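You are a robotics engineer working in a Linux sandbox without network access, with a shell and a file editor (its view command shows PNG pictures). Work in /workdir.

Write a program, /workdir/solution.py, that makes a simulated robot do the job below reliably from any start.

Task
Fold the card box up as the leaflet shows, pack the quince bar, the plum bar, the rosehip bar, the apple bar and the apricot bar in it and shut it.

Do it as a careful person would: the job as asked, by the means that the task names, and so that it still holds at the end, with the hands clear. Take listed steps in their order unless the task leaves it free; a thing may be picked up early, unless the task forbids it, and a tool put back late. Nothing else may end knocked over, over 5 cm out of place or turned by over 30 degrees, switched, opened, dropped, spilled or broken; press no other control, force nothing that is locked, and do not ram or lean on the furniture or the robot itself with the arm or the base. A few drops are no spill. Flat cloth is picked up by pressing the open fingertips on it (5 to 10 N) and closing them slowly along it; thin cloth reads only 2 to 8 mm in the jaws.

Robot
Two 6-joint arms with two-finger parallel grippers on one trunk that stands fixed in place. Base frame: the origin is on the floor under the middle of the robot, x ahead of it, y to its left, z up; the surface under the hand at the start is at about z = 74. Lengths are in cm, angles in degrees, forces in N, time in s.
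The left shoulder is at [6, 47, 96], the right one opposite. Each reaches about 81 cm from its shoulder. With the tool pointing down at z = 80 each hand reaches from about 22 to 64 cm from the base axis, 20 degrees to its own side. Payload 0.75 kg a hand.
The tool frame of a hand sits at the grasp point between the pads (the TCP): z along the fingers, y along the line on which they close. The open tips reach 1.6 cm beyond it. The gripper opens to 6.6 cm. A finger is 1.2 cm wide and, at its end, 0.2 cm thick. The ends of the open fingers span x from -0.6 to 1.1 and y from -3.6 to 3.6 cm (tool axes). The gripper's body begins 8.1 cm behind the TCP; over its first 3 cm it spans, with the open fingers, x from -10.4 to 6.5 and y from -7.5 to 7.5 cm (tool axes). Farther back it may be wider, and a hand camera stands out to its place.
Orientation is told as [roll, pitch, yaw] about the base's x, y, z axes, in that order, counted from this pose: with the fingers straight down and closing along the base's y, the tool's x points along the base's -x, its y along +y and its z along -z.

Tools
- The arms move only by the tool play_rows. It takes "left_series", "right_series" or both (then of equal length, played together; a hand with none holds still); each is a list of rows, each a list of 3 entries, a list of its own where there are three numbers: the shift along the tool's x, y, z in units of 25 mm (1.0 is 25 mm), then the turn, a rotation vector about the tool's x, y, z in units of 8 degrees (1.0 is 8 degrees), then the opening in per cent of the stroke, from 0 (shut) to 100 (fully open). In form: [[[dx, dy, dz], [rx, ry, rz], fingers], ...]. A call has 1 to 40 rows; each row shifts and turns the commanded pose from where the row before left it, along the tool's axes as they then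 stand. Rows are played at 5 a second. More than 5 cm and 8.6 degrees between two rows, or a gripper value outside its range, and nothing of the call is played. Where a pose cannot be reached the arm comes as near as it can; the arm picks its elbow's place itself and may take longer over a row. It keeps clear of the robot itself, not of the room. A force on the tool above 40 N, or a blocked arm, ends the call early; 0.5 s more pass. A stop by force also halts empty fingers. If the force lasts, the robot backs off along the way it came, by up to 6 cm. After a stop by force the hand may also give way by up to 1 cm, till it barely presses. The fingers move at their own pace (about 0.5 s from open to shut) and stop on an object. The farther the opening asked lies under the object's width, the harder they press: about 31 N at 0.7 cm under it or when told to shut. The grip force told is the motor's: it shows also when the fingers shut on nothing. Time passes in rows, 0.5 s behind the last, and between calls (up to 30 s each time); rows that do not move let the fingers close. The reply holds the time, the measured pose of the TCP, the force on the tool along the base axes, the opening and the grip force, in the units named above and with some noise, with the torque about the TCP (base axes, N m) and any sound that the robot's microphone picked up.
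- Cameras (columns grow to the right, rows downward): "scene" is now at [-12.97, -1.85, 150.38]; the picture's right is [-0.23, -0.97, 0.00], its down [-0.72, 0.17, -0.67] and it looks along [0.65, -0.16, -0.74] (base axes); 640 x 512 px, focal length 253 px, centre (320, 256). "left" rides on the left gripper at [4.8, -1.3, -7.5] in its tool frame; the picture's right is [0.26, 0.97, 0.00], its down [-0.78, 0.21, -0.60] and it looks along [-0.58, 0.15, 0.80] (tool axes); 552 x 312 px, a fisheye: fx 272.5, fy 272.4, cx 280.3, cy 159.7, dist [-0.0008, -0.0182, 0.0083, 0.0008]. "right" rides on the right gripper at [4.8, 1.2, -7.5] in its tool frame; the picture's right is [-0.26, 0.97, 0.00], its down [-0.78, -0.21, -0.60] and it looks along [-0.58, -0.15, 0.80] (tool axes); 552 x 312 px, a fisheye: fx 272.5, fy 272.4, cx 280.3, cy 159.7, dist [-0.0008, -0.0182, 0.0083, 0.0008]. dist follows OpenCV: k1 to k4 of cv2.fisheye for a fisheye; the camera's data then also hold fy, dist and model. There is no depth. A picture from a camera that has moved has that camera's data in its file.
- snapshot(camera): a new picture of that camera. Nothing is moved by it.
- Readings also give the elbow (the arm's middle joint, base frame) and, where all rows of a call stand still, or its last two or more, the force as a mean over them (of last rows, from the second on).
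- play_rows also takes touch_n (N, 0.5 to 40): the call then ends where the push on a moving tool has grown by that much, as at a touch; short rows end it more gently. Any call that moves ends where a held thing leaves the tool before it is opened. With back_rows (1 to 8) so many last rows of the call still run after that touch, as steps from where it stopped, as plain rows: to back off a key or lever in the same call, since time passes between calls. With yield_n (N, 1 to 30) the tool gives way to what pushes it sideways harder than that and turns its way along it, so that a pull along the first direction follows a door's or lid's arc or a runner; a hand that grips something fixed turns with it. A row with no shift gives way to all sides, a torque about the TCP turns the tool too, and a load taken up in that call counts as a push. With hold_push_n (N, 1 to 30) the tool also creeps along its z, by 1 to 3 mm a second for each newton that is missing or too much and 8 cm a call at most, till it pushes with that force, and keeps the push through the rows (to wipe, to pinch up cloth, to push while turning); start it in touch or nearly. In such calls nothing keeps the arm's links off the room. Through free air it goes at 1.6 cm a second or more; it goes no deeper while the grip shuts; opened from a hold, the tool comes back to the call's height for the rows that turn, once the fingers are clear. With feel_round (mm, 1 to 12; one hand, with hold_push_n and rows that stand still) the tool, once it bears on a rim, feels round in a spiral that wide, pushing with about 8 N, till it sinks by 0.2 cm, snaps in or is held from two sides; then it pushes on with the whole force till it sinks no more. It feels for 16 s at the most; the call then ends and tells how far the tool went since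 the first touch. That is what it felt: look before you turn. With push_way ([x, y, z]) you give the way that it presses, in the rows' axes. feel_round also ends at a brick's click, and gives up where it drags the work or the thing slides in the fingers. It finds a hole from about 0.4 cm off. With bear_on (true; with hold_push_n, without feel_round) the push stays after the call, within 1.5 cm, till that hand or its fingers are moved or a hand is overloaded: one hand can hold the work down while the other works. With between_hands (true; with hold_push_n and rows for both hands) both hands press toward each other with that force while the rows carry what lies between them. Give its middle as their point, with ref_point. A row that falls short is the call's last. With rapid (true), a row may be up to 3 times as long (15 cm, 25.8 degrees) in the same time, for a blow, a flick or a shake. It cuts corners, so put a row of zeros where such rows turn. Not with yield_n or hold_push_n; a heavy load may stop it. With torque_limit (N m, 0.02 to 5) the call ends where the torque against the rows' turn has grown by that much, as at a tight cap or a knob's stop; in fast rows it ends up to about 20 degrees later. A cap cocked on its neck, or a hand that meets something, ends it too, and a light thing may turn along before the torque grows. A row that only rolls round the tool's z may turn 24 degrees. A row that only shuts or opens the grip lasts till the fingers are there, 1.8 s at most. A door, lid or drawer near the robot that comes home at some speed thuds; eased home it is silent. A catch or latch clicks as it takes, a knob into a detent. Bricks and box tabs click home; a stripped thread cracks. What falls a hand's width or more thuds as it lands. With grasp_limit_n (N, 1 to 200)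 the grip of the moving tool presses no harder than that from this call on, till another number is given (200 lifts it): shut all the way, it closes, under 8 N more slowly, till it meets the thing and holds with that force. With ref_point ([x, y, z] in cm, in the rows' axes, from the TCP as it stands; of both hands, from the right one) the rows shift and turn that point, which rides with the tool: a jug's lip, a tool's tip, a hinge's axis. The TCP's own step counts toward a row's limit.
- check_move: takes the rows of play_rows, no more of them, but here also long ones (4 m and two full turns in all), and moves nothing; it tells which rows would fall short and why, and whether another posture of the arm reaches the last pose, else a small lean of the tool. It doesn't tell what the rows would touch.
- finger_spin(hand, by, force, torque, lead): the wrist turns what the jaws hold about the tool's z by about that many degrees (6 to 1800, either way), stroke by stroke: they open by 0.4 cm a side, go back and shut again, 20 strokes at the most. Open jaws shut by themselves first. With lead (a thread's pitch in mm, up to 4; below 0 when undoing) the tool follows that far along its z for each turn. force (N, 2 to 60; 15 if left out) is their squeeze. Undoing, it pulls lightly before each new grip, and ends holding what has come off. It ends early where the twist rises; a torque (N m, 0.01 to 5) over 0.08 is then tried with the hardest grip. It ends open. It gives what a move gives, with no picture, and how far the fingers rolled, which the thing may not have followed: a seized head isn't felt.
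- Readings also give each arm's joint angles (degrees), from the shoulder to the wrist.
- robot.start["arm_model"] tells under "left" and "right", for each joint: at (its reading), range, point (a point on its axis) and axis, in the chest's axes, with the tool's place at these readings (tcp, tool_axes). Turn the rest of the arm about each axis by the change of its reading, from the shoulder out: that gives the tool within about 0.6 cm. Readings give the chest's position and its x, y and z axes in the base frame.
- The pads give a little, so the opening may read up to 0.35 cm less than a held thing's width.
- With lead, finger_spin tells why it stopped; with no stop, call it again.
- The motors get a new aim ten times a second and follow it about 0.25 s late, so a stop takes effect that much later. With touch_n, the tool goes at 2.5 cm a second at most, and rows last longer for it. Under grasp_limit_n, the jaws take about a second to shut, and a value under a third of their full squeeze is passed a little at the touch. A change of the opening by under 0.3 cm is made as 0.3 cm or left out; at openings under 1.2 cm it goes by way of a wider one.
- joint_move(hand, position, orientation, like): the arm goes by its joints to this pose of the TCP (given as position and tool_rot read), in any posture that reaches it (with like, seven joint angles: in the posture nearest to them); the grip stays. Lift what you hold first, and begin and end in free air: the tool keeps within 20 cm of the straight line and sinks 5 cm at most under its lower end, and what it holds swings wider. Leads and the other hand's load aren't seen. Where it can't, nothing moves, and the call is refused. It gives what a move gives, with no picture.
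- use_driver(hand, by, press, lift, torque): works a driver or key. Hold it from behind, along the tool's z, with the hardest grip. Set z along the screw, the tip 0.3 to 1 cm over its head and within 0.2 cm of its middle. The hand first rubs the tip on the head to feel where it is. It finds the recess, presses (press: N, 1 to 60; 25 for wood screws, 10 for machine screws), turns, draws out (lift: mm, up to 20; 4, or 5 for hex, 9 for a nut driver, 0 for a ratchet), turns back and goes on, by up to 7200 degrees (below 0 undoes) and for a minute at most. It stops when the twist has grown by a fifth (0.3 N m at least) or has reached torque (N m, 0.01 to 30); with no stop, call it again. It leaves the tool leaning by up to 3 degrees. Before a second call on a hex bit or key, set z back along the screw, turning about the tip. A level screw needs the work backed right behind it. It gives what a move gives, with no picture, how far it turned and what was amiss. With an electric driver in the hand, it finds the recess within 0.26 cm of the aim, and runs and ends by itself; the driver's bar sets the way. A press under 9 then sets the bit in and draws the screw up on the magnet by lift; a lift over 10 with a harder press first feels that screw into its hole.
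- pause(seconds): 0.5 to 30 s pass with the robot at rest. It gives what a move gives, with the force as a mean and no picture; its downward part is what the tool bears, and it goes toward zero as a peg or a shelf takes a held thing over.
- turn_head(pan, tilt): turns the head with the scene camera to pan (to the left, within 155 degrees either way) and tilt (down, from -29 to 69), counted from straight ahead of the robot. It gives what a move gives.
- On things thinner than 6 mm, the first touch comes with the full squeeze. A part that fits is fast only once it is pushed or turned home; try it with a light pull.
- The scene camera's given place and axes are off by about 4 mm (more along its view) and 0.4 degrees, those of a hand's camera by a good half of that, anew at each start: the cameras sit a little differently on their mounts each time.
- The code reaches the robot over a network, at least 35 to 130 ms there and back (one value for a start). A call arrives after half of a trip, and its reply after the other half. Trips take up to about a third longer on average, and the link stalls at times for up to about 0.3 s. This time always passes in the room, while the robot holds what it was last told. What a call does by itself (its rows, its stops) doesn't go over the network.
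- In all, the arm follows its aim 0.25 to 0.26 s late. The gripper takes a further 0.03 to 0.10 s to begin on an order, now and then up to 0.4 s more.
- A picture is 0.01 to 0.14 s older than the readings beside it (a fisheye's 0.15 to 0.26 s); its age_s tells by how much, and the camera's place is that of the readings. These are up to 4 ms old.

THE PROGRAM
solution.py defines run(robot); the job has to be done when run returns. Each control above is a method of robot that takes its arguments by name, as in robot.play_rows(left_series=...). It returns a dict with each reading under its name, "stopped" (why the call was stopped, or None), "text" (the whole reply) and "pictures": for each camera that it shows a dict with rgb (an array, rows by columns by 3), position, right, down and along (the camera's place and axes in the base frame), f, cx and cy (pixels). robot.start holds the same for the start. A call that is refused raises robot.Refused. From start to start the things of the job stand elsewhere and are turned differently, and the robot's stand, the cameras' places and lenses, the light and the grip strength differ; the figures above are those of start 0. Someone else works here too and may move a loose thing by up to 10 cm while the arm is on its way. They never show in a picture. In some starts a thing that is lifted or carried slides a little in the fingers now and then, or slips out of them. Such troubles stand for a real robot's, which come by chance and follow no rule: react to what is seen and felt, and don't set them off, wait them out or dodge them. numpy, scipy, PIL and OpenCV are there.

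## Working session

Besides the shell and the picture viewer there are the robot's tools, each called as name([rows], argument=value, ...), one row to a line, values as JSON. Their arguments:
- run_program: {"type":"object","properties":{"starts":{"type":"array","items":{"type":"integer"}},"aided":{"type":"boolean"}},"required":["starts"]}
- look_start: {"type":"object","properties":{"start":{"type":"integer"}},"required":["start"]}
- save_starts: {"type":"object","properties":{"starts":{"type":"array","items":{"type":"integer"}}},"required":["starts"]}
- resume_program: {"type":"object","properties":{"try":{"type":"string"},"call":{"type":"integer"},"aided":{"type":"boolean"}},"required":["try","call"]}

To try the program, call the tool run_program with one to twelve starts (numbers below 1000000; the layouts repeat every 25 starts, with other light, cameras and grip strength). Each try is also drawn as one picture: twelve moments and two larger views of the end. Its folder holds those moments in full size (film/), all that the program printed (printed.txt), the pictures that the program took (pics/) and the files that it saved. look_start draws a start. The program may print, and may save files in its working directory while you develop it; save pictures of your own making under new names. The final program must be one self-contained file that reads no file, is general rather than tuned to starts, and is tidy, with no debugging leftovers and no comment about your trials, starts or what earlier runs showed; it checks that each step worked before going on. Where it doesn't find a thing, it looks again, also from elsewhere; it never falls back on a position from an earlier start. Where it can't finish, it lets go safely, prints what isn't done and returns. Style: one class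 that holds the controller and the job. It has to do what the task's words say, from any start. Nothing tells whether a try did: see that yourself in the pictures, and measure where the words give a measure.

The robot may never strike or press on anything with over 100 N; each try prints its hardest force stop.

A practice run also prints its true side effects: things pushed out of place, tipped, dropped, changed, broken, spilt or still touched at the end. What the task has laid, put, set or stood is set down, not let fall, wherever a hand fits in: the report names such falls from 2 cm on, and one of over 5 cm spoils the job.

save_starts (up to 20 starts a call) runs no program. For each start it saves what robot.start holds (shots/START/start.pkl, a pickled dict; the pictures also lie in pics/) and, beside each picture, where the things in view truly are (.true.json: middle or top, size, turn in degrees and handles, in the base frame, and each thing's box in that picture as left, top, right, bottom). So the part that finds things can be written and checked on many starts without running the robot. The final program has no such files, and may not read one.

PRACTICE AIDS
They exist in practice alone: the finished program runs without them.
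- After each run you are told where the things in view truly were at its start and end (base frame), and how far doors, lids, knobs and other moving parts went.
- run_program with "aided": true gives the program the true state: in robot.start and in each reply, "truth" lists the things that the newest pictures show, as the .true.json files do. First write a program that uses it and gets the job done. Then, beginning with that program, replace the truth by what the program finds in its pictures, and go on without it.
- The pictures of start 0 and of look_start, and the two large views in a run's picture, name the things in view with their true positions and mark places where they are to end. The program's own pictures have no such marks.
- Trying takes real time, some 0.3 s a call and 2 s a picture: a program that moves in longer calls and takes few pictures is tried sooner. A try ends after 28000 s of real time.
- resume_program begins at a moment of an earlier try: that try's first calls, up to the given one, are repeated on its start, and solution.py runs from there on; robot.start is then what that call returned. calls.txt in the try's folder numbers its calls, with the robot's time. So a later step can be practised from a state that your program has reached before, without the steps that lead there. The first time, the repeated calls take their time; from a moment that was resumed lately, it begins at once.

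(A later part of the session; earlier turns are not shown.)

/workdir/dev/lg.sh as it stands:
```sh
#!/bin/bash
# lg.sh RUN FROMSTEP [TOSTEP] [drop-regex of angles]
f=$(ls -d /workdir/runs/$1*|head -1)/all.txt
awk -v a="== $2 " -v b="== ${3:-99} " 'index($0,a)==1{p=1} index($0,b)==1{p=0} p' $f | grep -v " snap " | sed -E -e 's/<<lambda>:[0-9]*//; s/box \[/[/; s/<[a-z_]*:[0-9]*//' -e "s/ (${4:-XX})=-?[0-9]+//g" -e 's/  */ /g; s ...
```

run_program(starts=[12,13,14,16,17,18,19,20], aided=true)

```text
start 12: the program ran to its end; ended at 1073 s after 545 calls; force stops 3, the hardest at 40 N; side effects: none; picture: runs/071_start12/film.png
truly, at the start (base frame, cm): card box middle [39.7, -26.3, 74.1], turned 177.0 degrees; quince bar middle [41.6, 6.9, 74.9], turned 124.0 degrees; card box inside top [39.7, -26.4, 74.3], turned 177.0 degrees; plum bar middle [30.3, 1.8, 74.9], turned -51.0 degrees; rosehip bar middle [51.8, 19.4, 74.9], turned -15.0 degrees; apple bar middle [49.8, 7.8, 74.9], turned -4.0 degrees; apricot bar middle [52.3, -2.6, 74.9], turned -104.0 degrees; card box front wall middle [40.3, -14.5, 74.1], turned to -0.0 degrees (shut 90.0, open 0.0); card box wall top middle [40.5, -12.2, 74.1], turned to 0.0 degrees (shut 90.0, open 0.0); card box inner wall middle [40.6, -9.8, 74.1], turned to 0.0 degrees (shut 90.0, open 0.0); card box right front ear middle [29.2, -13.8, 74.1], turned to 0.0 degrees (shut 90.0, open 0.0); card box right side middle [28.5, -25.7, 74.1], turned to 0.0 degrees (shut 90.0, open 0.0); card box left front ear middle [51.5, -15.0, 74.1], turned to 0.0 degrees (shut 90.0, open 0.0); card box left side middle [50.9, -26.9, 74.1], turned to 0.0 degrees (shut 90.0, open 0.0); card box back wall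 middle [39.1, -38.0, 74.1], turned to -0.0 degrees (shut 90.0, open 0.0); card box right back ear middle [27.9, -37.3, 74.1], turned to 0.0 degrees (shut 90.0, open 0.0)
truly, at the end (base frame, cm): card box middle [41.7, -2.9, 74.1], turned 145.0 degrees; plum bar middle [47.3, -2.1, 75.2], turned 146.0 degrees; apple bar middle [35.0, -3.7, 75.2], turned 145.0 degrees; apricot bar middle [39.8, 3.4, 75.2], turned -36.0 degrees; card box lid middle [36.5, -10.2, 86.0], turned to 57.5 degrees (shut 90.0, open 0.0); card box lid flap middle [39.2, -6.4, 93.9], turned to 94.5 degrees (shut 90.0, open 0.0); card box left back ear middle [41.9, -14.4, 76.1], turned to 89.9 degrees (shut 90.0, open 0.0); card box back wall middle [35.4, -11.8, 75.8], turned to 52.9 degrees (shut 90.0, open 0.0); card box right lid wing middle [28.5, -3.9, 86.1], turned to 19.8 degrees (shut 90.0, open 0.0); leaflet middle [70.5, -42.5, 87.3], turned -106.0 degrees; iron ring weight middle [32.0, 73.2, 75.3], turned -90.0 degrees; card box right side middle [34.1, 2.4, 76.2], turned to 89.0 degrees (shut 90.0, open 0.0); card box wall top middle [47.0, 4.8, 78.3], turned to 89.1 degrees (shut 90.0, open 0.0); card box inner wall middle [46.8, 4.5, 76.2], turned to 89.9 degrees (shut 90.0, open 0.0); card box left side middle [49.1, -8.1, 76.2], turned to 91.6 degrees (shut 90.0, open 0.0)
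truly, parts that move: card box front wall turns from 90 (shut) to 0 (open) degrees: -0 at the start, -19.2 to 90.8 on the way, 89.4 at the end; card box wall top turns from 90 (shut) to 0 (open) degrees: 0 at the start, 0 to 97.8 on the way, 89.1 at the end; card box inner wall turns from 90 (shut) to 0 (open) degrees: 0 at the start, 0 to 109.3 on the way, 89.9 at the end; card box right front ear turns from 90 (shut) to 0 (open) degrees: 0 at the start, -29.1 to 151.2 on the way, 89.5 at the end; card box right side turns from 90 (shut) to 0 (open) degrees: 0 at the start, 0 to 148.4 on the way, 89 at the end; card box left front ear turns from 90 (shut) to 0 (open) degrees: 0 at the start, -19 to 151.7 on the way, 89.5 at the end; card box left side turns from 90 (shut) to 0 (open) degrees: 0 at the start, 0 to 144.4 on the way, 91.6 at the end; card box back wall turns from 90 (shut) to 0 (open) degrees: -0 at the start, -1.5 to 91.2 on the way, 52.9 at the end
471 Trouble with the step 'shut the box': the lid did not stay shut.
492 Trouble with the step 'shut the box': stopped in row 3 (right hand): the force on the tool passed its limit at 40 N (the readings are from after the stop); the commanded pose is now the measured one.
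530 Trouble with the step 'shut the box': the lid did not stay shut.
534 Trouble with the step 'shut the box': the left hand did not get hold of the front wall.
541 Trouble with the step 'shut the box': stopped in row 1 (left hand): the force on the tool passed its limit at 40 N (the readings are from after the stop); the commanded pose is now the measured one.
Not done: shut the box.
end 545 R=89 L=92 RF=90 LF=90 RB=90 LB=90 F=89 T=89 I=90 B=53 Lid=58 RW=20 LW=101 Fl=94 | R84/85 L78/76 LF88/88 LB88/88 RF88/88 RB88/88 RW59/60 Fl82/80 Fl102/100 LW65/67 worst sight [0.24 1.99 1.4 ] 1249s

start 13: the program ran to its end; ended at 1151 s after 581 calls; force stops 3, the hardest at 42 N; side effects: none; picture: runs/071_start13/film.png
truly, at the start (base frame, cm): card box middle [39.9, -11.9, 74.1], turned -167.0 degrees; quince bar middle [30.2, 12.1, 74.9], turned -94.0 degrees; card box inside top [40.0, -12.0, 74.3], turned -167.0 degrees; plum bar middle [52.4, 24.4, 74.9], turned -158.0 degrees; rosehip bar middle [45.9, 14.6, 74.9], turned -54.0 degrees; apple bar middle [32.7, 23.3, 74.9], turned -172.0 degrees; apricot bar middle [59.1, -1.7, 74.9], turned -130.0 degrees; card box right front ear middle [26.3, -2.9, 74.1], turned to 0.0 degrees (shut 90.0, open 0.0); card box front wall middle [37.2, -0.5, 74.1], turned to -0.0 degrees (shut 90.0, open 0.0); card box wall top middle [36.7, 1.9, 74.1], turned to 0.0 degrees (shut 90.0, open 0.0); card box right side middle [29.0, -14.5, 74.1], turned to 0.0 degrees (shut 90.0, open 0.0); card box inner wall middle [36.1, 4.1, 74.1], turned to 0.0 degrees (shut 90.0, open 0.0); card box left front ear middle [48.1, 2.3, 74.1], turned to 0.0 degrees (shut 90.0, open 0.0); card box right back ear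 middle [31.7, -25.8, 74.1], turned to 0.0 degrees (shut 90.0, open 0.0); card box left side middle [50.8, -9.3, 74.1], turned to 0.0 degrees (shut 90.0, open 0.0); card box back wall middle [42.6, -23.3, 74.1], turned to -0.0 degrees (shut 90.0, open 0.0)
truly, at the end (base frame, cm): card box middle [39.2, -0.2, 74.1], turned 154.0 degrees; quince bar middle [44.6, 1.2, 75.2], turned 156.0 degrees; card box inside top [39.2, -0.3, 74.3], turned 154.0 degrees; rosehip bar middle [38.2, -1.2, 75.2], turned -23.0 degrees; apple bar middle [32.8, -1.8, 75.2], turned -31.0 degrees; apricot bar middle [35.8, 5.0, 75.2], turned 156.0 degrees; card box lid middle [35.2, -8.5, 86.1], turned to 55.8 degrees (shut 90.0, open 0.0); card box lid flap middle [37.1, -4.5, 94.0], turned to 100.5 degrees (shut 90.0, open 0.0); card box wall top middle [43.3, 8.3, 78.2], turned to 91.9 degrees (shut 90.0, open 0.0); card box back wall middle [34.5, -10.0, 75.8], turned to 52.9 degrees (shut 90.0, open 0.0); card box inner wall middle [43.1, 7.9, 76.2], turned to 87.1 degrees (shut 90.0, open 0.0); card box right lid wing middle [26.4, -3.5, 86.2], turned to 21.7 degrees (shut 90.0, open 0.0); card box right side middle [31.0, 3.8, 76.2], turned to 89.4 degrees (shut 90.0, open 0.0)
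truly, parts that move: card box right front ear turns from 90 (shut) to 0 (open) degrees: 0 at the start, -25.5 to 150.5 on the way, 89.5 at the end; card box front wall turns from 90 (shut) to 0 (open) degrees: -0 at the start, -14.4 to 90.7 on the way, 89.4 at the end; card box wall top turns from 90 (shut) to 0 (open) degrees: 0 at the start, 0 to 97.6 on the way, 91.9 at the end; card box right side turns from 90 (shut) to 0 (open) degrees: 0 at the start, 0 to 146.8 on the way, 89.4 at the end; card box inner wall turns from 90 (shut) to 0 (open) degrees: 0 at the start, 0 to 107.9 on the way, 87.1 at the end; card box left front ear turns from 90 (shut) to 0 (open) degrees: 0 at the start, -20.2 to 151.9 on the way, 89.5 at the end; card box right back ear turns from 90 (shut) to 0 (open) degrees: 0 at the start, -25.9 to 152.3 on the way, 88.5 at the end; card box left side turns from 90 (shut) to 0 (open) degrees: 0 at the start, 0 to 144.3 on the way, 91.8 at the end
84 Trouble with the step 'clear the work area': a bar slipped from the fingers.
422 Trouble with the step 'pack the bars': a bar slipped from the fingers.
483 Trouble with the step 'shut the box': the lid did not stay shut.
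506 Trouble with the step 'shut the box': stopped in row 3 (right hand): the force on the tool passed its limit at 40 N (the readings are from after the stop); the commanded pose is now the measured one.
539 Trouble with the step 'shut the box': stopped in row 8 (right hand): the force on the tool passed its limit at 40 N (the readings are from after the stop); the commanded pose is now the measured one.
574 Trouble with the step 'shut the box': the lid did not stay shut.
578 Trouble with the step 'shut the box': the left hand did not get hold of the front wall.
Not done: shut the box.
end 581 R=89 L=92 RF=90 LF=90 RB=88 LB=90 F=89 T=92 I=87 B=53 Lid=56 RW=22 LW=100 Fl=100 | R80/80 L76/75 LF88/88 LB88/88 RF88/88 RB88/88 RW55/55 Fl83/80 Fl103/101 LW67/67 worst sight [0.17 2.5  1.71] 1329s

start 14: the program ran to its end; ended at 970 s after 493 calls; force stops 0; side effects: none; picture: runs/071_start14/film.png
truly, at the start (base frame, cm): card box middle [51.1, -21.2, 74.1], turned 173.0 degrees; quince bar middle [34.6, 9.1, 74.9], turned -84.0 degrees; card box inside top [51.1, -21.4, 74.3], turned 173.0 degrees; plum bar middle [30.3, -6.6, 74.9], turned 31.0 degrees; rosehip bar middle [37.1, 1.9, 74.9], turned -95.0 degrees; apple bar middle [41.2, 20.5, 74.9], turned 74.0 degrees; apricot bar middle [46.0, 4.0, 74.9], turned 70.0 degrees; card box right side middle [40.0, -19.9, 74.1], turned to 0.0 degrees (shut 90.0, open 0.0); card box right front ear middle [41.4, -8.1, 74.1], turned to 0.0 degrees (shut 90.0, open 0.0); card box right back ear middle [38.6, -31.5, 74.1], turned to 0.0 degrees (shut 90.0, open 0.0); card box front wall middle [52.5, -9.6, 74.1], turned to -0.0 degrees (shut 90.0, open 0.0); card box inner wall middle [53.1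, -4.9, 74.1], turned to 0.0 degrees (shut 90.0, open 0.0); card box wall top middle [52.8, -7.2, 74.1], turned to 0.0 degrees (shut 90.0, open 0.0); card box back wall middle [49.7, -32.9, 74.1], turned to -0.0 degrees (shut 90.0, open 0.0); card box right lid wing middle [38.2, -43.1, 74.1], turned to 0.0 degrees (shut 90.0, open 0.0); card box left side middle [62.3, -22.6, 74.1], turned to 0.0 degrees (shut 90.0, open 0.0)
truly, at the end (base frame, cm): card box inside top [36.0, -7.8, 74.3], turned 173.0 degrees; rosehip bar middle [41.1, -4.4, 75.2], turned -7.0 degrees; card box back wall middle [34.8, -17.2, 76.2], turned to 90.4 degrees (shut 90.0, open 0.0); card box lid middle [36.0, -8.1, 77.9], turned to 91.8 degrees (shut 90.0, open 0.0); card box wall top middle [37.3, 1.6, 78.3], turned to 78.9 degrees (shut 90.0, open 0.0); card box right lid wing middle [27.3, -6.8, 76.3], turned to 87.3 degrees (shut 90.0, open 0.0); card box left side middle [45.1, -8.8, 76.2], turned to 89.2 degrees (shut 90.0, open 0.0); iron ring weight middle [32.0, 73.2, 75.3], turned -90.0 degrees; card box right side middle [26.9, -6.5, 76.2], turned to 89.2 degrees (shut 90.0, open 0.0); card box inner wall middle [37.2, 1.2, 76.4], turned to 99.9 degrees (shut 90.0, open 0.0)
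truly, parts that move: card box right side turns from 90 (shut) to 0 (open) degrees: 0 at the start, 0 to 146.4 on the way, 89.2 at the end; card box right front ear turns from 90 (shut) to 0 (open) degrees: 0 at the start, -24.6 to 152.3 on the way, 89.5 at the end; card box right back ear turns from 90 (shut) to 0 (open) degrees: 0 at the start, -24.9 to 152.3 on the way, 89.8 at the end; card box front wall turns from 90 (shut) to 0 (open) degrees: -0 at the start, -16.1 to 90.8 on the way, 89.4 at the end; card box inner wall turns from 90 (shut) to 0 (open) degrees: 0 at the start, 0 to 111.8 on the way, 99.9 at the end; card box wall top turns from 90 (shut) to 0 (open) degrees: 0 at the start, -0.7 to 97.8 on the way, 78.9 at the end; card box back wall turns from 90 (shut) to 0 (open) degrees: -0 at the start, -1.7 to 90.6 on the way, 90.4 at the end; card box right lid wing turns from 90 (shut) to 0 (open) degrees: 0 at the start, 0 to 118.6 on the way, 87.3 at the end
The box is folded, packed and shut.
end 493 R=89 L=89 RF=90 LF=90 RB=90 LB=90 F=89 T=79 I=100 B=90 Lid=92 RW=87 LW=87 Fl=99 | R81/81 L81/81 LF88/87 LB88/87 RF88/88 RB88/88 RW67/67 Fl82/80 Fl101/99 LW66/67 worst sight [0.17 0.43 0.45] 1072s

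start 16: the program ran to its end; ended at 960 s after 483 calls; force stops 0; side effects: none; picture: runs/071_start16/film.png
truly, at the start (base frame, cm): card box middle [45.4, -26.1, 74.1], turned 178.0 degrees; quince bar middle [33.8, -1.1, 74.9], turned -170.0 degrees; card box inside top [45.4, -26.3, 74.3], turned 178.0 degrees; plum bar middle [31.1, 21.5, 74.9], turned 170.0 degrees; rosehip bar middle [46.3, -2.0, 74.9], turned -64.0 degrees; apple bar middle [57.0, 0.3, 74.9], turned 28.0 degrees; apricot bar middle [42.6, 19.3, 74.9], turned -117.0 degrees; card box back wall middle [45.1, -37.8, 74.1], turned to -0.0 degrees (shut 90.0, open 0.0); card box right side middle [34.2, -25.8, 74.1], turned to 0.0 degrees (shut 90.0, open 0.0); card box left side middle [56.6, -26.4, 74.1], turned to 0.0 degrees (shut 90.0, open 0.0); card box right back ear middle [33.9, -37.5, 74.1], turned to 0.0 degrees (shut 90.0, open 0.0); card box front wall middle [45.7, -14.4, 74.1], turned to -0.0 degrees (shut 90.0, open 0.0); card box left back ear middle [56.2, -38.1, 74.1], turned to 0.0 degrees (shut 90.0, open 0.0); card box wall top middle [45.7, -12.0, 74.1], turned to 0.0 degrees (shut 90.0, open 0.0); card box right front ear middle [34.5, -13.9, 74.1], turned to 0.0 degrees (shut 90.0, open 0.0); card box inner wall middle [45.8, -9.7, 74.1], turned to 0.0 degrees (shut 90.0, open 0.0)
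truly, at the end (base frame, cm): card box middle [35.9, -6.3, 74.1], turned 173.0 degrees; quince bar middle [41.2, -2.6, 75.2], turned 173.0 degrees; card box inside top [35.9, -6.4, 74.3], turned 173.0 degrees; plum bar middle [39.8, -11.8, 75.2], turned 173.0 degrees; apple bar middle [35.9, -6.6, 75.2], turned 172.0 degrees; apricot bar middle [30.7, -10.5, 75.2], turned 175.0 degrees; card box back wall middle [34.7, -15.9, 76.2], turned to 90.0 degrees (shut 90.0, open 0.0); card box left back ear middle [41.5, -16.4, 76.2], turned to 89.5 degrees (shut 90.0, open 0.0); card box right back ear middle [28.0, -14.7, 76.2], turned to 89.5 degrees (shut 90.0, open 0.0); card box lid middle [35.9, -6.8, 77.9], turned to 92.2 degrees (shut 90.0, open 0.0); iron ring weight middle [32.0, 73.2, 75.3], turned -90.0 degrees; card box wall top middle [37.1, 3.0, 78.3], turned to 80.4 degrees (shut 90.0, open 0.0); card box left lid wing middle [44.6, -7.7, 76.3], turned to 87.3 degrees (shut 90.0, open 0.0); card box left side middle [45.0, -7.4, 76.2], turned to 89.2 degrees (shut 90.0, open 0.0); card box right lid wing middle [27.2, -5.4, 76.3], turned to 87.3 degrees (shut 90.0, open 0.0); card box front wall middle [37.2, 3.3, 76.2], turned to 89.4 degrees (shut 90.0, open 0.0)
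truly, parts that move: card box back wall turns from 90 (shut) to 0 (open) degrees: -0 at the start, -1.2 to 90.6 on the way, 90 at the end; card box right side turns from 90 (shut) to 0 (open) degrees: 0 at the start, 0 to 146.9 on the way, 88.4 at the end; card box left side turns from 90 (shut) to 0 (open) degrees: 0 at the start, 0 to 141.4 on the way, 89.2 at the end; card box right back ear turns from 90 (shut) to 0 (open) degrees: 0 at the start, -26.4 to 152.1 on the way, 89.5 at the end; card box front wall turns from 90 (shut) to 0 (open) degrees: -0 at the start, -13.3 to 91.2 on the way, 89.4 at the end; card box left back ear turns from 90 (shut) to 0 (open) degrees: 0 at the start, -15 to 152.2 on the way, 89.5 at the end; card box wall top turns from 90 (shut) to 0 (open) degrees: 0 at the start, 0 to 97.4 on the way, 80.4 at the end; card box right front ear turns from 90 (shut) to 0 (open) degrees: 0 at the start, -26 to 150.9 on the way, 89.5 at the end
The box is folded, packed and shut.
end 483 R=88 L=89 RF=90 LF=90 RB=90 LB=90 F=89 T=80 I=98 B=90 Lid=92 RW=87 LW=87 Fl=100 | R81/80 L74/72 LF88/87 LB88/88 RF88/88 RB88/88 RW66/66 Fl81/80 Fl103/100 LW63/66 worst sight [0.21 0.19 0.53] 1090s

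start 17: the program ran to its end; ended at 937 s after 454 calls; force stops 0; side effects: none; picture: runs/071_start17/film.png
truly, at the start (base frame, cm): card box middle [39.1, -7.8, 74.1], turned -157.0 degrees; quince bar middle [28.5, 38.4, 74.9], turned 13.0 degrees; card box inside top [39.2, -8.0, 74.3], turned -157.0 degrees; plum bar middle [28.1, 20.6, 74.9], turned 16.0 degrees; rosehip bar middle [50.7, 30.2, 74.9], turned 154.0 degrees; apple bar middle [39.4, 19.3, 74.9], turned 113.0 degrees; apricot bar middle [51.6, 16.4, 74.9], turned 176.0 degrees; card box right side middle [28.8, -12.1, 74.1], turned to 0.0 degrees (shut 90.0, open 0.0); card box front wall middle [34.6, 3.0, 74.1], turned to -0.0 degrees (shut 90.0, open 0.0); card box right front ear middle [24.2, -1.1, 74.1], turned to 0.0 degrees (shut 90.0, open 0.0); card box wall top middle [33.7, 5.2, 74.1], turned to 0.0 degrees (shut 90.0, open 0.0); card box inner wall middle [32.8, 7.4, 74.1], turned to 0.0 degrees (shut 90.0, open 0.0); card box back wall middle [43.6, -18.7, 74.1], turned to -0.0 degrees (shut 90.0, open 0.0); card box left side middle [49.5, -3.5, 74.1], turned to 0.0 degrees (shut 90.0, open 0.0); card box right back ear middle [33.2, -22.9, 74.1], turned to 0.0 degrees (shut 90.0, open 0.0); card box left front ear middle [44.9, 7.4, 74.1], turned to 0.0 degrees (shut 90.0, open 0.0)
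truly, at the end (base frame, cm): quince bar middle [41.6, -4.7, 75.2], turned 175.0 degrees; card box inside top [36.6, -7.8, 74.3], turned 173.0 degrees; card box back wall middle [35.5, -17.3, 76.2], turned to 90.3 degrees (shut 90.0, open 0.0); card box lid middle [36.5, -8.1, 77.9], turned to 92.0 degrees (shut 90.0, open 0.0); card box right lid wing middle [27.8, -6.9, 76.3], turned to 87.3 degrees (shut 90.0, open 0.0); card box wall top middle [37.7, 1.6, 78.3], turned to 80.3 degrees (shut 90.0, open 0.0); card box right side middle [27.5, -6.6, 76.2], turned to 89.3 degrees (shut 90.0, open 0.0); card box left side middle [45.7, -8.7, 76.2], turned to 89.3 degrees (shut 90.0, open 0.0); card box inner wall middle [37.6, 1.2, 76.4], turned to 98.6 degrees (shut 90.0, open 0.0)
truly, parts that move: card box right side turns from 90 (shut) to 0 (open) degrees: 0 at the start, 0 to 146.3 on the way, 89.3 at the end; card box front wall turns from 90 (shut) to 0 (open) degrees: -0 at the start, -14.3 to 90.8 on the way, 89.4 at the end; card box right front ear turns from 90 (shut) to 0 (open) degrees: 0 at the start, -25 to 150.3 on the way, 89.5 at the end; card box wall top turns from 90 (shut) to 0 (open) degrees: 0 at the start, 0 to 97 on the way, 80.3 at the end; card box inner wall turns from 90 (shut) to 0 (open) degrees: 0 at the start, 0 to 109.3 on the way, 98.6 at the end; card box back wall turns from 90 (shut) to 0 (open) degrees: -0 at the start, -0.8 to 90.6 on the way, 90.3 at the end; card box left side turns from 90 (shut) to 0 (open) degrees: 0 at the start, 0 to 144.9 on the way, 89.3 at the end; card box right back ear turns from 90 (shut) to 0 (open) degrees: 0 at the start, -24.8 to 151.8 on the way, 89.7 at the end
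The box is folded, packed and shut.
end 454 R=89 L=89 RF=90 LF=90 RB=90 LB=90 F=89 T=80 I=99 B=90 Lid=92 RW=87 LW=87 Fl=101 | R80/79 L81/79 LF88/87 LB88/87 RF88/88 RB88/88 RW67/66 Fl82/80 Fl101/101 LW66/66 worst sight [0.23 0.28 0.49] 1049s

start 18: the program ran to its end; ended at 968 s after 479 calls; force stops 0; side effects: none; picture: runs/071_start18/film.png
truly, at the start (base frame, cm): card box middle [38.7, -26.9, 74.1], turned 152.0 degrees; quince bar middle [31.6, 13.6, 74.9], turned -121.0 degrees; card box inside top [38.6, -27.1, 74.3], turned 152.0 degrees; plum bar middle [43.0, 19.7, 74.9], turned -18.0 degrees; rosehip bar middle [33.9, -3.6, 74.9], turned 101.0 degrees; apple bar middle [41.7, 7.8, 74.9], turned 43.0 degrees; apricot bar middle [53.3, 1.7, 74.9], turned -10.0 degrees; card box right front ear middle [34.3, -11.2, 74.1], turned to 0.0 degrees (shut 90.0, open 0.0); card box right side middle [28.8, -21.7, 74.1], turned to 0.0 degrees (shut 90.0, open 0.0); card box front wall middle [44.2, -16.5, 74.1], turned to -0.0 degrees (shut 90.0, open 0.0); card box wall top middle [45.3, -14.4, 74.1], turned to 0.0 degrees (shut 90.0, open 0.0); card box inner wall middle [46.4, -12.4, 74.1], turned to 0.0 degrees (shut 90.0, open 0.0); card box right back ear middle [23.3, -32.0, 74.1], turned to 0.0 degrees (shut 90.0, open 0.0); card box back wall middle [33.2, -37.3, 74.1], turned to -0.0 degrees (shut 90.0, open 0.0); card box left front ear middle [54.1, -21.6, 74.1], turned to 0.0 degrees (shut 90.0, open 0.0); card box left side middle [48.6, -32.2, 74.1], turned to 0.0 degrees (shut 90.0, open 0.0)
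truly, at the end (base frame, cm): card box inside top [36.1, -7.1, 74.3], turned 173.0 degrees; rosehip bar middle [41.2, -3.0, 75.2], turned 173.0 degrees; card box back wall middle [34.9, -16.5, 76.2], turned to 90.4 degrees (shut 90.0, open 0.0); leaflet middle [69.1, -37.0, 87.3], turned -91.0 degrees; card box lid middle [36.1, -7.4, 77.9], turned to 91.8 degrees (shut 90.0, open 0.0); card box wall top middle [37.3, 2.3, 78.3], turned to 81.2 degrees (shut 90.0, open 0.0); iron ring weight middle [32.0, 73.2, 75.3], turned -90.0 degrees; card box right lid wing middle [27.4, -6.1, 76.3], turned to 87.3 degrees (shut 90.0, open 0.0); card box left side middle [45.2, -8.1, 76.2], turned to 89.2 degrees (shut 90.0, open 0.0); card box right side middle [27.0, -5.8, 76.2], turned to 89.2 degrees (shut 90.0, open 0.0); card box inner wall middle [37.3, 2.0, 76.3], turned to 97.7 degrees (shut 90.0, open 0.0)
truly, parts that move: card box right front ear turns from 90 (shut) to 0 (open) degrees: 0 at the start, -27.4 to 151.5 on the way, 89.5 at the end; card box right side turns from 90 (shut) to 0 (open) degrees: 0 at the start, 0 to 147.8 on the way, 89.2 at the end; card box front wall turns from 90 (shut) to 0 (open) degrees: -0 at the start, -17.9 to 91.1 on the way, 89.3 at the end; card box wall top turns from 90 (shut) to 0 (open) degrees: 0 at the start, 0 to 97.9 on the way, 81.2 at the end; card box inner wall turns from 90 (shut) to 0 (open) degrees: 0 at the start, 0 to 108.6 on the way, 97.7 at the end; card box right back ear turns from 90 (shut) to 0 (open) degrees: 0 at the start, -27.7 to 153.2 on the way, 89.8 at the end; card box back wall turns from 90 (shut) to 0 (open) degrees: -0 at the start, -1 to 90.6 on the way, 90.4 at the end; card box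 left front ear turns from 90 (shut) to 0 (open) degrees: 0 at the start, -14.6 to 151.9 on the way, 89.5 at the end
The box is folded, packed and shut.
end 479 R=89 L=89 RF=90 LF=90 RB=90 LB=90 F=89 T=81 I=98 B=90 Lid=92 RW=87 LW=87 Fl=101 | R78/77 L79/78 LF88/88 LB88/88 RF88/88 RB88/89 RW67/67 Fl82/80 Fl103/101 LW66/67 worst sight [0.32 0.26 0.62] 1094s

start 19: the program ran to its end; ended at 958 s after 491 calls; force stops 0; side effects: none; picture: runs/071_start19/film.png
truly, at the start (base frame, cm): card box middle [33.5, -26.0, 74.1], turned -176.0 degrees; quince bar middle [49.8, -4.7, 74.9], turned 49.0 degrees; card box inside top [33.5, -26.1, 74.3], turned -176.0 degrees; plum bar middle [36.0, 5.4, 74.9], turned -70.0 degrees; rosehip bar middle [30.3, 18.6, 74.9], turned 21.0 degrees; apple bar middle [46.9, 11.2, 74.9], turned 21.0 degrees; apricot bar middle [58.1, 8.3, 74.9], turned -157.0 degrees; card box wall top middle [32.6, -11.9, 74.1], turned to 0.0 degrees (shut 90.0, open 0.0); card box inner wall middle [32.5, -9.5, 74.1], turned to 0.0 degrees (shut 90.0, open 0.0); card box front wall middle [32.8, -14.2, 74.1], turned to -0.0 degrees (shut 90.0, open 0.0); card box right front ear middle [21.6, -14.8, 74.1], turned to 0.0 degrees (shut 90.0, open 0.0); card box right side middle [22.3, -26.6, 74.1], turned to 0.0 degrees (shut 90.0, open 0.0); card box left front ear middle [43.9, -13.4, 74.1], turned to 0.0 degrees (shut 90.0, open 0.0); card box left side middle [44.7, -25.3, 74.1], turned to 0.0 degrees (shut 90.0, open 0.0); card box right back ear middle [23.0, -38.3, 74.1], turned to 0.0 degrees (shut 90.0, open 0.0); card box back wall middle [34.2, -37.7, 74.1], turned to -0.0 degrees (shut 90.0, open 0.0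)
truly, at the end (base frame, cm): card box inside top [36.6, -7.2, 74.3], turned 172.0 degrees; plum bar middle [41.8, -3.4, 75.2], turned 173.0 degrees; card box back wall middle [35.4, -16.6, 76.2], turned to 90.3 degrees (shut 90.0, open 0.0); leaflet middle [66.2, -41.3, 87.3], turned -94.0 degrees; card box lid middle [36.6, -7.5, 77.9], turned to 91.9 degrees (shut 90.0, open 0.0); iron ring weight middle [32.0, 73.2, 75.3], turned -90.0 degrees; card box wall top middle [37.9, 2.2, 78.3], turned to 79.8 degrees (shut 90.0, open 0.0); card box left side middle [45.7, -8.3, 76.2], turned to 89.2 degrees (shut 90.0, open 0.0); card box right lid wing middle [27.9, -6.1, 76.3], turned to 87.3 degrees (shut 90.0, open 0.0); card box right side middle [27.6, -5.8, 76.2], turned to 89.2 degrees (shut 90.0, open 0.0); card box inner wall middle [37.8, 1.9, 76.4], turned to 99.1 degrees (shut 90.0, open 0.0)
truly, parts that move: card box wall top turns from 90 (shut) to 0 (open) degrees: 0 at the start, 0 to 97.8 on the way, 79.8 at the end; card box inner wall turns from 90 (shut) to 0 (open) degrees: 0 at the start, 0 to 110 on the way, 99.1 at the end; card box front wall turns from 90 (shut) to 0 (open) degrees: -0 at the start, -13.5 to 91.1 on the way, 89.4 at the end; card box right front ear turns from 90 (shut) to 0 (open) degrees: 0 at the start, -25.5 to 151.1 on the way, 89.5 at the end; card box right side turns from 90 (shut) to 0 (open) degrees: 0 at the start, 0 to 146.8 on the way, 89.2 at the end; card box left front ear turns from 90 (shut) to 0 (open) degrees: 0 at the start, -17.4 to 152.5 on the way, 89.5 at the end; card box left side turns from 90 (shut) to 0 (open) degrees: 0 at the start, 0 to 143.5 on the way, 89.2 at the end; card box right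 back ear turns from 90 (shut) to 0 (open) degrees: 0 at the start, -25.8 to 152.4 on the way, 89.7 at the end
The box is folded, packed and shut.
end 491 R=88 L=89 RF=90 LF=90 RB=90 LB=90 F=89 T=80 I=99 B=90 Lid=92 RW=87 LW=87 Fl=100 | R78/78 L77/75 LF88/88 LB88/88 RF88/88 RB88/89 RW67/66 Fl82/80 Fl103/100 LW66/66 worst sight [0.25 0.44 0.41] 1068s

start 20: the program ran to its end; ended at 967 s after 484 calls; force stops 0; side effects: none; picture: runs/071_start20/film.png
truly, at the start (base frame, cm): card box middle [35.3, -19.6, 74.1], turned -161.0 degrees; quince bar middle [39.7, 6.9, 74.9], turned -69.0 degrees; card box inside top [35.4, -19.8, 74.3], turned -161.0 degrees; plum bar middle [30.5, 12.5, 74.9], turned 90.0 degrees; rosehip bar middle [50.7, 25.9, 74.9], turned -147.0 degrees; apple bar middle [37.9, 26.9, 74.9], turned -97.0 degrees; apricot bar middle [51.4, -2.4, 74.9], turned -22.0 degrees; card box front wall middle [31.4, -8.5, 74.1], turned to -0.0 degrees (shut 90.0, open 0.0); card box wall top middle [30.7, -6.3, 74.1], turned to 0.0 degrees (shut 90.0, open 0.0); card box inner wall middle [29.9, -4.1, 74.1], turned to 0.0 degrees (shut 90.0, open 0.0); card box right front ear middle [20.8, -12.1, 74.1], turned to 0.0 degrees (shut 90.0, open 0.0); card box left front ear middle [42.0, -4.7, 74.1], turned to 0.0 degrees (shut 90.0, open 0.0); card box right side middle [24.7, -23.3, 74.1], turned to 0.0 degrees (shut 90.0, open 0.0); card box left side middle [45.9, -15.9, 74.1], turned to 0.0 degrees (shut 90.0, open 0.0); card box back wall middle [39.2, -30.7, 74.1], turned to -0.0 degrees (shut 90.0, open 0.0); card box right back ear middle [28.6, -34.3, 74.1], turned to 0.0 degrees (shut 90.0, open 0.0)
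truly, at the end (base frame, cm): card box middle [35.5, -6.9, 74.1], turned 173.0 degrees; quince bar middle [30.1, -11.0, 75.2], turned 173.0 degrees; card box inside top [35.5, -7.0, 74.3], turned 173.0 degrees; plum bar middle [39.3, -12.3, 75.2], turned -6.0 degrees; apple bar middle [35.4, -7.1, 75.2], turned 173.0 degrees; apricot bar middle [40.5, -3.6, 75.2], turned -7.0 degrees; card box back wall middle [34.3, -16.4, 76.2], turned to 90.5 degrees (shut 90.0, open 0.0); card box left back ear middle [41.2, -17.0, 76.2], turned to 89.9 degrees (shut 90.0, open 0.0); card box lid middle [35.4, -7.3, 77.9], turned to 91.7 degrees (shut 90.0, open 0.0); card box wall top middle [36.7, 2.4, 78.3], turned to 81.0 degrees (shut 90.0, open 0.0); card box left lid wing middle [44.2, -8.2, 76.3], turned to 87.3 degrees (shut 90.0, open 0.0); card box right lid wing middle [26.8, -6.0, 76.3], turned to 87.3 degrees (shut 90.0, open 0.0); card box front wall middle [36.7, 2.8, 76.2], turned to 89.3 degrees (shut 90.0, open 0.0); card box left side middle [44.6, -8.0, 76.2], turned to 89.2 degrees (shut 90.0, open 0.0); card box right side middle [26.4, -5.7, 76.2], turned to 89.2 degrees (shut 90.0, open 0.0); card box inner wall middle [36.6, 2.0, 76.3], turned to 97.9 degrees (shut 90.0, open 0.0)
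truly, parts that move: card box front wall turns from 90 (shut) to 0 (open) degrees: -0 at the start, -12.3 to 91.3 on the way, 89.3 at the end; card box wall top turns from 90 (shut) to 0 (open) degrees: 0 at the start, 0 to 97 on the way, 81 at the end; card box inner wall turns from 90 (shut) to 0 (open) degrees: 0 at the start, 0 to 109 on the way, 97.9 at the end; card box right front ear turns from 90 (shut) to 0 (open) degrees: 0 at the start, -34.9 to 152.6 on the way, 89.5 at the end; card box left front ear turns from 90 (shut) to 0 (open) degrees: 0 at the start, -16.2 to 151 on the way, 89.5 at the end; card box right side turns from 90 (shut) to 0 (open) degrees: 0 at the start, 0 to 148 on the way, 89.2 at the end; card box left side turns from 90 (shut) to 0 (open) degrees: 0 at the start, 0 to 141.2 on the way, 89.2 at the end; card box back wall turns from 90 (shut) to 0 (open) degrees: -0 at the start, -0.8 to 90.6 on the way, 90.5 at the end
The box is folded, packed and shut.
end 484 R=89 L=89 RF=90 LF=90 RB=90 LB=90 F=89 T=81 I=98 B=90 Lid=92 RW=87 LW=87 Fl=99 | R83/83 L71/66 LF88/87 LB88/87 RF88/88 RB88/88 RW67/67 Fl82/80 Fl102/99 LW67/66 worst sight [0.21 0.21 0.3 ] 1092s
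```

```bash
cd /workdir && for r in 071_start12 071_start13; do dev/lg.sh $r 9 10 'R|L|RF|LF|RB|LB|F|T|I' | sed -n '5,16p' | cut -c1-150; dev/lg.sh $r 15 99 'R|L|RF|LF|RB|LB|F|T|I' | sed -n '6,31p' | cut -c1-170; done
```

```text
279 take_front_wall:1034 l e[-0.1 -0. -0.2] F[-3 8 5] w0.8/33 [37.3 -8.7 0.1] [0 0 -5]
280 place:1045 l e[0.1 -0.1 -0. ] F[3 -2 3] w0.8/33 [36.7 -4. 0.2] [0 0 10]
 seen off [0.08 -0.19 0.05]
282 pinch_upright:1058 l e[0. -0. -0.] F[-9 12 1] w0.8/33 [37.5 -3.8 4.3] [-2 19 10]
 tipped: expected off [0.14 -0.21 -0.22 -0.05 0.4 -0.1 ] seen off [0.19 -0.21 -0.26 0.56 -0.46 0.11] 282
284 pinch_upright:1065 r e[-0.1 0. -0.3] F[2 3 4] w5.0/0 [37.5 -3.9 4.4] [-2 20 10]
285 pinch_upright:1066 r e[0. 0.1 -0. ] F[-5 -5 4] w5.0/0 [37.5 -4. 4.4] [-2 20 10]
286 pinch_upright:1067 r e[0.1 0.2 -0.1] F[-6 -5 3] w1.4/4 [37.7 -3.8 4.3] [-1 19 10] RW=5
287 pinch_upright:1068 r e[0.2 0.2 -0. ] F[-4 -6 2] w0.8/12 [37.7 -3.7 4.1] [0 19 10] RW=18
288 pinch_upright:1071 l e[0.2 0.3 -0.1] F[3 -1 4] w0.8/33 r e[0.1 0.4 -0. ] F[-8 -5 3] w0.7/10 [37. -3.6 0.1] [1 0 11] RW=71
289 fold_lid_part:1253 r e[0.3 0.4 0.4] F[-8 -5 10] w0.6/6 [37. -3.6 0.1] [0 0 11] RW=103
290 fold_lid_part:1255 [37. -3.6 0.1] [0 0 11] RW=104
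448 place:1045 l e[-0. 0.3 -0.2] F[-7 12 5] w0.8/33 [35.4 -6.6 0. ] [0 0 -10] B=41 Lid=9 RW=59 LW=67 Fl=100
 seen off [0.02 -0.15 0.04]
450 shut_lid:1334 r e[0. 0.2 0. ] F[3 0 3] w6.6/0 [35.4 -6.7 0. ] [0 0 -10] B=41 Lid=9 RW=59 LW=67 Fl=100
451 shut_lid:1335 r e[0.1 -0.1 -0. ] F[-11 -7 1] w6.6/0 [35.4 -6.7 0. ] [0 0 -10] B=91 Lid=29 RW=59 LW=67 Fl=100
452 shut_lid:1336 l e[0. 0.3 -0.2] F[0 0 0] w3.9/0 [35.4 -6.7 0. ] [0 0 -10] B=91 Lid=29 RW=59 LW=67 Fl=100
453 shut_lid:1337 l e[0. -0. -0.3] F[7 -11 -5] w3.9/0 [35.4 -6.7 0. ] [0 0 -10] B=91 Lid=29 RW=59 LW=67 Fl=100
 seen off [0.06 -0.13 0.08]
455 shut_lid:1342 l e[0.1 0.1 -0.1] F[3 -12 -2] w0.0/24 [35.4 -6.7 0. ] [0 0 -10] B=91 Lid=29 RW=59 LW=67 Fl=100
456 shut_lid:1343 l e[0.2 -0.1 -0.2] F[-2 13 1] w0.0/24 r e[0.1 0.1 -0.2] F[11 5 -3] w6.6/0 [35.4 -6.7 0. ] [0 0 -10] B=91 Lid=29 RW=59 LW=67 Fl=100
457 shut_lid:1345 l e[-0.4 -0.3 -0.1] F[-4 13 1] w0.0/25 r e[0. -0.1 -0.3] F[11 6 -3] w6.6/0 [35.4 -6.7 0. ] [0 0 -10] B=91 Lid=29 RW=60 LW=67 Fl=100
458 shut_lid:1345 l e[0.3 -0.3 0.1] F[-6 13 1] w0.0/24 r e[-0.4 0.2 -0.2] F[14 4 -4] w6.6/0 [35.6 -5.4 0. ] [0 0 -16] B=91 Lid=29 RW=60 LW=72 Fl=100
459 shut_lid:1345 l e[0.2 -0.3 0.2] F[-8 11 2] w0.0/24 r e[-0.6 0.4 -0.1] F[14 5 -4] w6.6/0 [35.8 -5.4 0. ] [0 0 -16] B=91 Lid=28 RW=60 LW=93 Fl=100
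460 shut_lid:1345 l e[0.3 -0.4 0.2] F[-12 13 2] w0.0/24 r e[-0.5 0.4 -0. ] F[15 2 -4] w6.6/0 [36.4 -5.4 0. ] [0 0 -15] B=91 Lid=28 RW=60 LW=115 Fl=100
461 shut_lid:1345 l e[-0.1 -0.5 0.1] F[-17 18 1] w0.0/24 r e[-0.2 0.1 0.1] F[25 4 -3] w6.6/0 [36.5 -5.4 0. ] [0 0 -16] B=91 Lid=27 RW=60 LW=123 Fl=100
462 shut_lid:1347 l e[-0.1 -1.2 1.5] F[-12 -5 10] w0.0/23 r e[-0. 0.9 2.4] F[2 -11 16] w6.6/0 [37.3 -2.9 0. ] [0 0 -24] B=91 Lid=48 RW=51 LW=125 Fl=100
463 shut_lid:1348 l e[0.2 0.2 -0.1] F[2 -12 -5] w0.0/24 r e[-0.9 0.9 0.3] F[-15 -7 5] w6.6/0 [38.4 -3.5 0. ] [0 0 -28] B=91 Lid=59 RW=31 LW=116 Fl=100
464 shut_lid:1349 l e[0. -0. -0.2] F[0 2 -5] w0.0/24 [38.4 -3.5 0. ] [0 0 -28] B=91 Lid=59 RW=31 LW=115 Fl=100
465 rest:693 l e[-0.1 0. 0.1] F[-1 0 -6] w6.6/0 [38.5 -3.5 0. ] [0 0 -28] B=91 Lid=59 RW=31 LW=115 Fl=100
466 shut_lid:1351 r e[0.1 0.9 2. ] F[-11 -10 18] w6.6/0 [38.8 -3.4 0. ] [0 0 -28] B=91 Lid=81 LW=116 Fl=100
467 shut_lid:1352 r e[0.1 0.9 2. ] F[-4 -4 22] w6.6/0 [38.8 -3.3 0. ] [0 0 -28] B=91 Lid=81 LW=117 Fl=100
468 shut_lid:1353 [38.9 -3.3 0. ] [0 0 -28] B=91 Lid=81 RW=-2 LW=117 Fl=100
469 shut_lid:1354 r e[-0.1 0.2 -0.3] F[-1 -1 -6] w6.6/0 [37.8 -3.3 0. ] [0 0 -26] B=75 Lid=62 RW=14 LW=83 Fl=100
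470 rest:693 r e[0.1 0.2 -0.3] F[9 3 2] w6.6/0 [37.8 -3.3 0. ] [0 0 -26] B=52 Lid=49 RW=14 LW=72 Fl=100
 seen off [0.03 -1.38 0.31]
 CHECK the lid did not stay shut
== 15 shut the box
276 take_front_wall:1034 l e[-0.1 0.1 -0.1] F[0 0 4] w0.8/33 [35.8 -7.9 0.1] [0 0 -4]
277 place:1045 l e[0. 0.2 -0. ] F[2 -2 3] w0.8/33 [35.3 -3.5 0.1] [0 0 10]
 seen off [0.03 -0.12 -0.09]
279 pinch_upright:1058 l e[0. 0.1 -0.1] F[-8 10 2] w0.8/33 [36. -3.4 4.2] [-2 19 10]
 tipped: expected off [0.12 -0.02 -0.07 0.04 0.45 -0.11] seen off [0.2 -0.16 -0.2 0.26 -0.58 -0.19] 297
281 pinch_upright:1065 r e[-0.1 -0.1 -0.2] F[1 0 4] w5.0/0 [36. -3.5 4.2] [-2 20 10]
282 pinch_upright:1066 r e[-0. 0.1 -0.2] F[-5 -5 4] w5.0/0 [36. -3.5 4.2] [-2 19 10]
283 pinch_upright:1067 r e[-0.1 0.1 -0.2] F[-6 -6 3] w1.5/1 [36.2 -3.4 4.1] [-1 19 10]
284 pinch_upright:1068 r e[0.1 0.2 -0.2] F[-4 -3 2] w0.8/11 [36.3 -3.3 4. ] [0 18 11] RW=15
285 pinch_upright:1071 l e[0.2 0.4 -0. ] F[2 1 4] w0.8/33 r e[0.1 0.1 0.1] F[-8 -5 8] w0.8/11 [35.7 -3.2 0.1] [0 0 12] RW=65
286 fold_lid_part:1253 r e[0.4 0.2 0.6] F[-6 -5 15] w0.8/9 [35.7 -3.2 0.1] [0 0 12] RW=96
287 fold_lid_part:1255 [35.7 -3.2 0.1] [0 0 12] RW=97
459 place:1045 l e[-0. 0.4 -0.1] F[-7 13 6] w0.8/33 [34.1 -6.2 0. ] [0 0 -9] B=40 Lid=8 RW=55 LW=67 Fl=100
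 seen off [0.05 -0.09 -0.27]
461 shut_lid:1334 r e[-0. -0. 0.] F[2 0 4] w6.6/0 [34.1 -6.3 0. ] [0 0 -10] B=40 Lid=8 RW=55 LW=67 Fl=100
462 shut_lid:1335 r e[0.1 -0.2 0. ] F[-11 -7 2] w6.6/0 [34.1 -6.3 0. ] [0 0 -10] B=40 Lid=28 RW=55 LW=67 Fl=100
463 shut_lid:1336 l e[0. 0.3 -0.2] F[-4 9 4] w3.9/0 [34.1 -6.3 0. ] [0 0 -10] B=40 Lid=28 RW=55 LW=67 Fl=100
464 shut_lid:1337 l e[0.1 0. -0.1] F[7 -9 -4] w3.9/0 [34.1 -6.3 0. ] [0 0 -10] B=91 Lid=28 RW=55 LW=67 Fl=100
 seen off [0.07 -0.11 0.1 ]
466 shut_lid:1342 l e[-0.1 0. -0.1] F[2 -11 -2] w0.0/23 [34.1 -6.3 0. ] [0 0 -10] B=91 Lid=28 RW=55 LW=67 Fl=100
467 shut_lid:1343 l e[0.1 0. -0.1] F[-3 12 1] w0.0/24 r e[0.1 -0. -0.1] F[11 5 -3] w6.6/0 [34.1 -6.3 0. ] [0 0 -10] B=91 Lid=28 RW=55 LW=67 Fl=100
468 shut_lid:1345 l e[-0.7 -0.3 -0.1] F[-4 11 1] w0.0/24 r e[0. -0.2 -0.2] F[12 5 -3] w6.6/0 [34.1 -6.3 0. ] [0 0 -10] B=91 Lid=28 RW=56 LW=67 Fl=100
469 shut_lid:1345 l e[0.5 -0.1 0.1] F[-5 7 1] w0.0/24 r e[-0.4 0.1 -0.2] F[14 5 -4] w6.6/0 [34.3 -5.1 0. ] [0 0 -15] B=91 Lid=30 RW=56 LW=70 Fl=100
470 shut_lid:1345 l e[0.4 -0.2 0.2] F[-7 7 0] w0.0/24 r e[-0.4 0.1 -0.1] F[14 2 -5] w6.6/0 [34.6 -5. 0. ] [0 0 -15] B=91 Lid=29 RW=56 LW=85 Fl=100
471 shut_lid:1345 l e[0.2 -0.3 0.2] F[-13 12 1] w0.0/24 r e[-0.4 0. 0. ] F[16 3 -4] w6.6/0 [34.8 -5.1 0. ] [0 0 -14] B=91 Lid=28 RW=56 LW=109 Fl=100
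472 shut_lid:1345 l e[-0.3 -0.4 0.3] F[-17 14 1] w0.0/24 r e[-0.1 -0.1 0.1] F[25 3 -3] w6.6/0 [34.8 -5.1 0. ] [0 0 -14] B=91 Lid=28 RW=56 LW=116 Fl=100
473 shut_lid:1347 l e[0.1 -0.7 1. ] F[-12 -3 10] w0.0/24 r e[-0.2 0.5 1.2] F[5 -9 8] w6.6/0 [35.8 -3. 0. ] [0 0 -26] B=91 Lid=54 RW=40 LW=126 Fl=100
474 shut_lid:1348 l e[0.1 0.2 -0.1] F[3 -11 -5] w0.0/24 r e[-0.4 0.5 0.4] F[-13 -7 4] w6.6/0 [37.8 -3.1 0. ] [0 0 -29] B=91 Lid=57 RW=33 LW=117 Fl=100
475 shut_lid:1349 l e[-0.1 0. -0.1] F[0 2 -6] w0.0/24 [37.8 -3.1 0. ] [0 0 -29] B=91 Lid=57 RW=33 LW=114 Fl=100
476 rest:693 l e[-0. 0.1 0. ] F[3 -1 -2] w6.6/0 [37.8 -3.1 0. ] [0 0 -29] B=91 Lid=57 RW=33 LW=114 Fl=100
477 shut_lid:1351 r e[0.3 0.5 1.8] F[-12 -13 17] w6.6/0 [37.8 -3.1 0. ] [0 0 -29] B=91 Lid=80 LW=115 Fl=100
478 shut_lid:1352 r e[0.3 0.5 1.8] F[-11 -9 22] w6.6/0 [37.8 -3.1 0. ] [0 0 -28] B=91 Lid=81 LW=116 Fl=100
479 shut_lid:1353 [37.8 -3.1 0. ] [0 0 -29] B=91 Lid=82 RW=-2 LW=116 Fl=100
480 shut_lid:1354 r e[0.1 -0. -0.4] F[0 -1 -6] w6.6/0 [36.7 -2.8 0. ] [0 0 -26] B=76 Lid=61 RW=13 LW=83 Fl=100
481 rest:693 r e[-0. 0.2 -0.1] F[8 2 2] w6.6/0 [36.6 -2.8 0. ] [0 0 -26] B=52 Lid=49 RW=13 LW=72 Fl=100
482 rest:700 r e[-0.1 -0. 0. ] F[7 1 0] w6.6/0 [36.6 -2.8 0. ] [0 0 -26] B=52 Lid=49 RW=13 LW=72 Fl=100
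 seen off [0.07 -1.29 0.49]
 CHECK the lid did not stay shut
```

```bash
cd /workdir && dev/lg.sh 071_start14 9 10 'R|L|RF|LF|RB|LB|F|T|I' | sed -n '5,16p' | cut -c1-150; ls runs/071_start12/film | head -20; ls runs/071_start12/pics | tail -12
```

```text
301 take_front_wall:1034 l e[0.1 -0.1 -0.1] F[0 0 4] w0.8/33 [36.6 -9.3 0.1] [0 0 -4]
302 place:1045 l e[0.2 -0.1 0.2] F[2 -3 3] w0.8/33 [36. -4.7 0.2] [1 0 10]
 seen off [0.09 -0.28 0.02]
304 pinch_upright:1058 l e[0.3 0. -0. ] F[-10 12 0] w0.8/32 [37. -4.4 4.2] [-1 20 10]
 tipped: expected off [-0.12 -0.4 -0.24 -0.36 0.16 -0.26] seen off [-0.08 -0.22 -0.1 0.36 -0.43 0.48] 256
306 pinch_upright:1065 r e[0. -0. -0.1] F[2 1 4] w5.0/0 [37. -4.5 4.3] [-1 20 10]
307 pinch_upright:1066 r e[0.1 0.2 -0.1] F[-4 -5 3] w5.0/0 [37. -4.5 4.3] [-1 20 10]
308 pinch_upright:1067 r e[0.1 0.2 -0.1] F[-7 -4 2] w1.5/0 [37.3 -4.4 4.3] [-1 20 10]
309 pinch_upright:1068 r e[0.2 0.2 -0. ] F[-2 -2 2] w0.5/22 [37.3 -4.4 4. ] [0 18 11] Lid=2 RW=24
310 pinch_upright:1071 l e[0.3 0. 0. ] F[3 -2 3] w0.8/33 r e[0.5 0.3 0.4] F[-6 -5 13] w0.2/33 [36.3 -4.6 0.1] [0 0 11] RW=89
311 fold_lid_part:1253 r e[0.8 0.4 0.6] F[-2 -2 12] w0.2/33 [36.3 -4.6 0.1] [0 -1 11] RW=117
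312 fold_lid_part:1255 [36.3 -4.6 0.1] [0 0 11] RW=117
00_0s.png
01_134s.png
02_359s.png
03_475s.png
04_628s.png
05_738s.png
06_797s.png
07_877s.png
08_945s.png
09_995s.png
10_1048s.png
11_1073s.png
545_scene.json
545_scene.png
547_scene.json
547_scene.png
552_scene.json
552_scene.png
569_scene.json
569_scene.png
570_scene.json
570_scene.png
577_scene.json
577_scene.png
```

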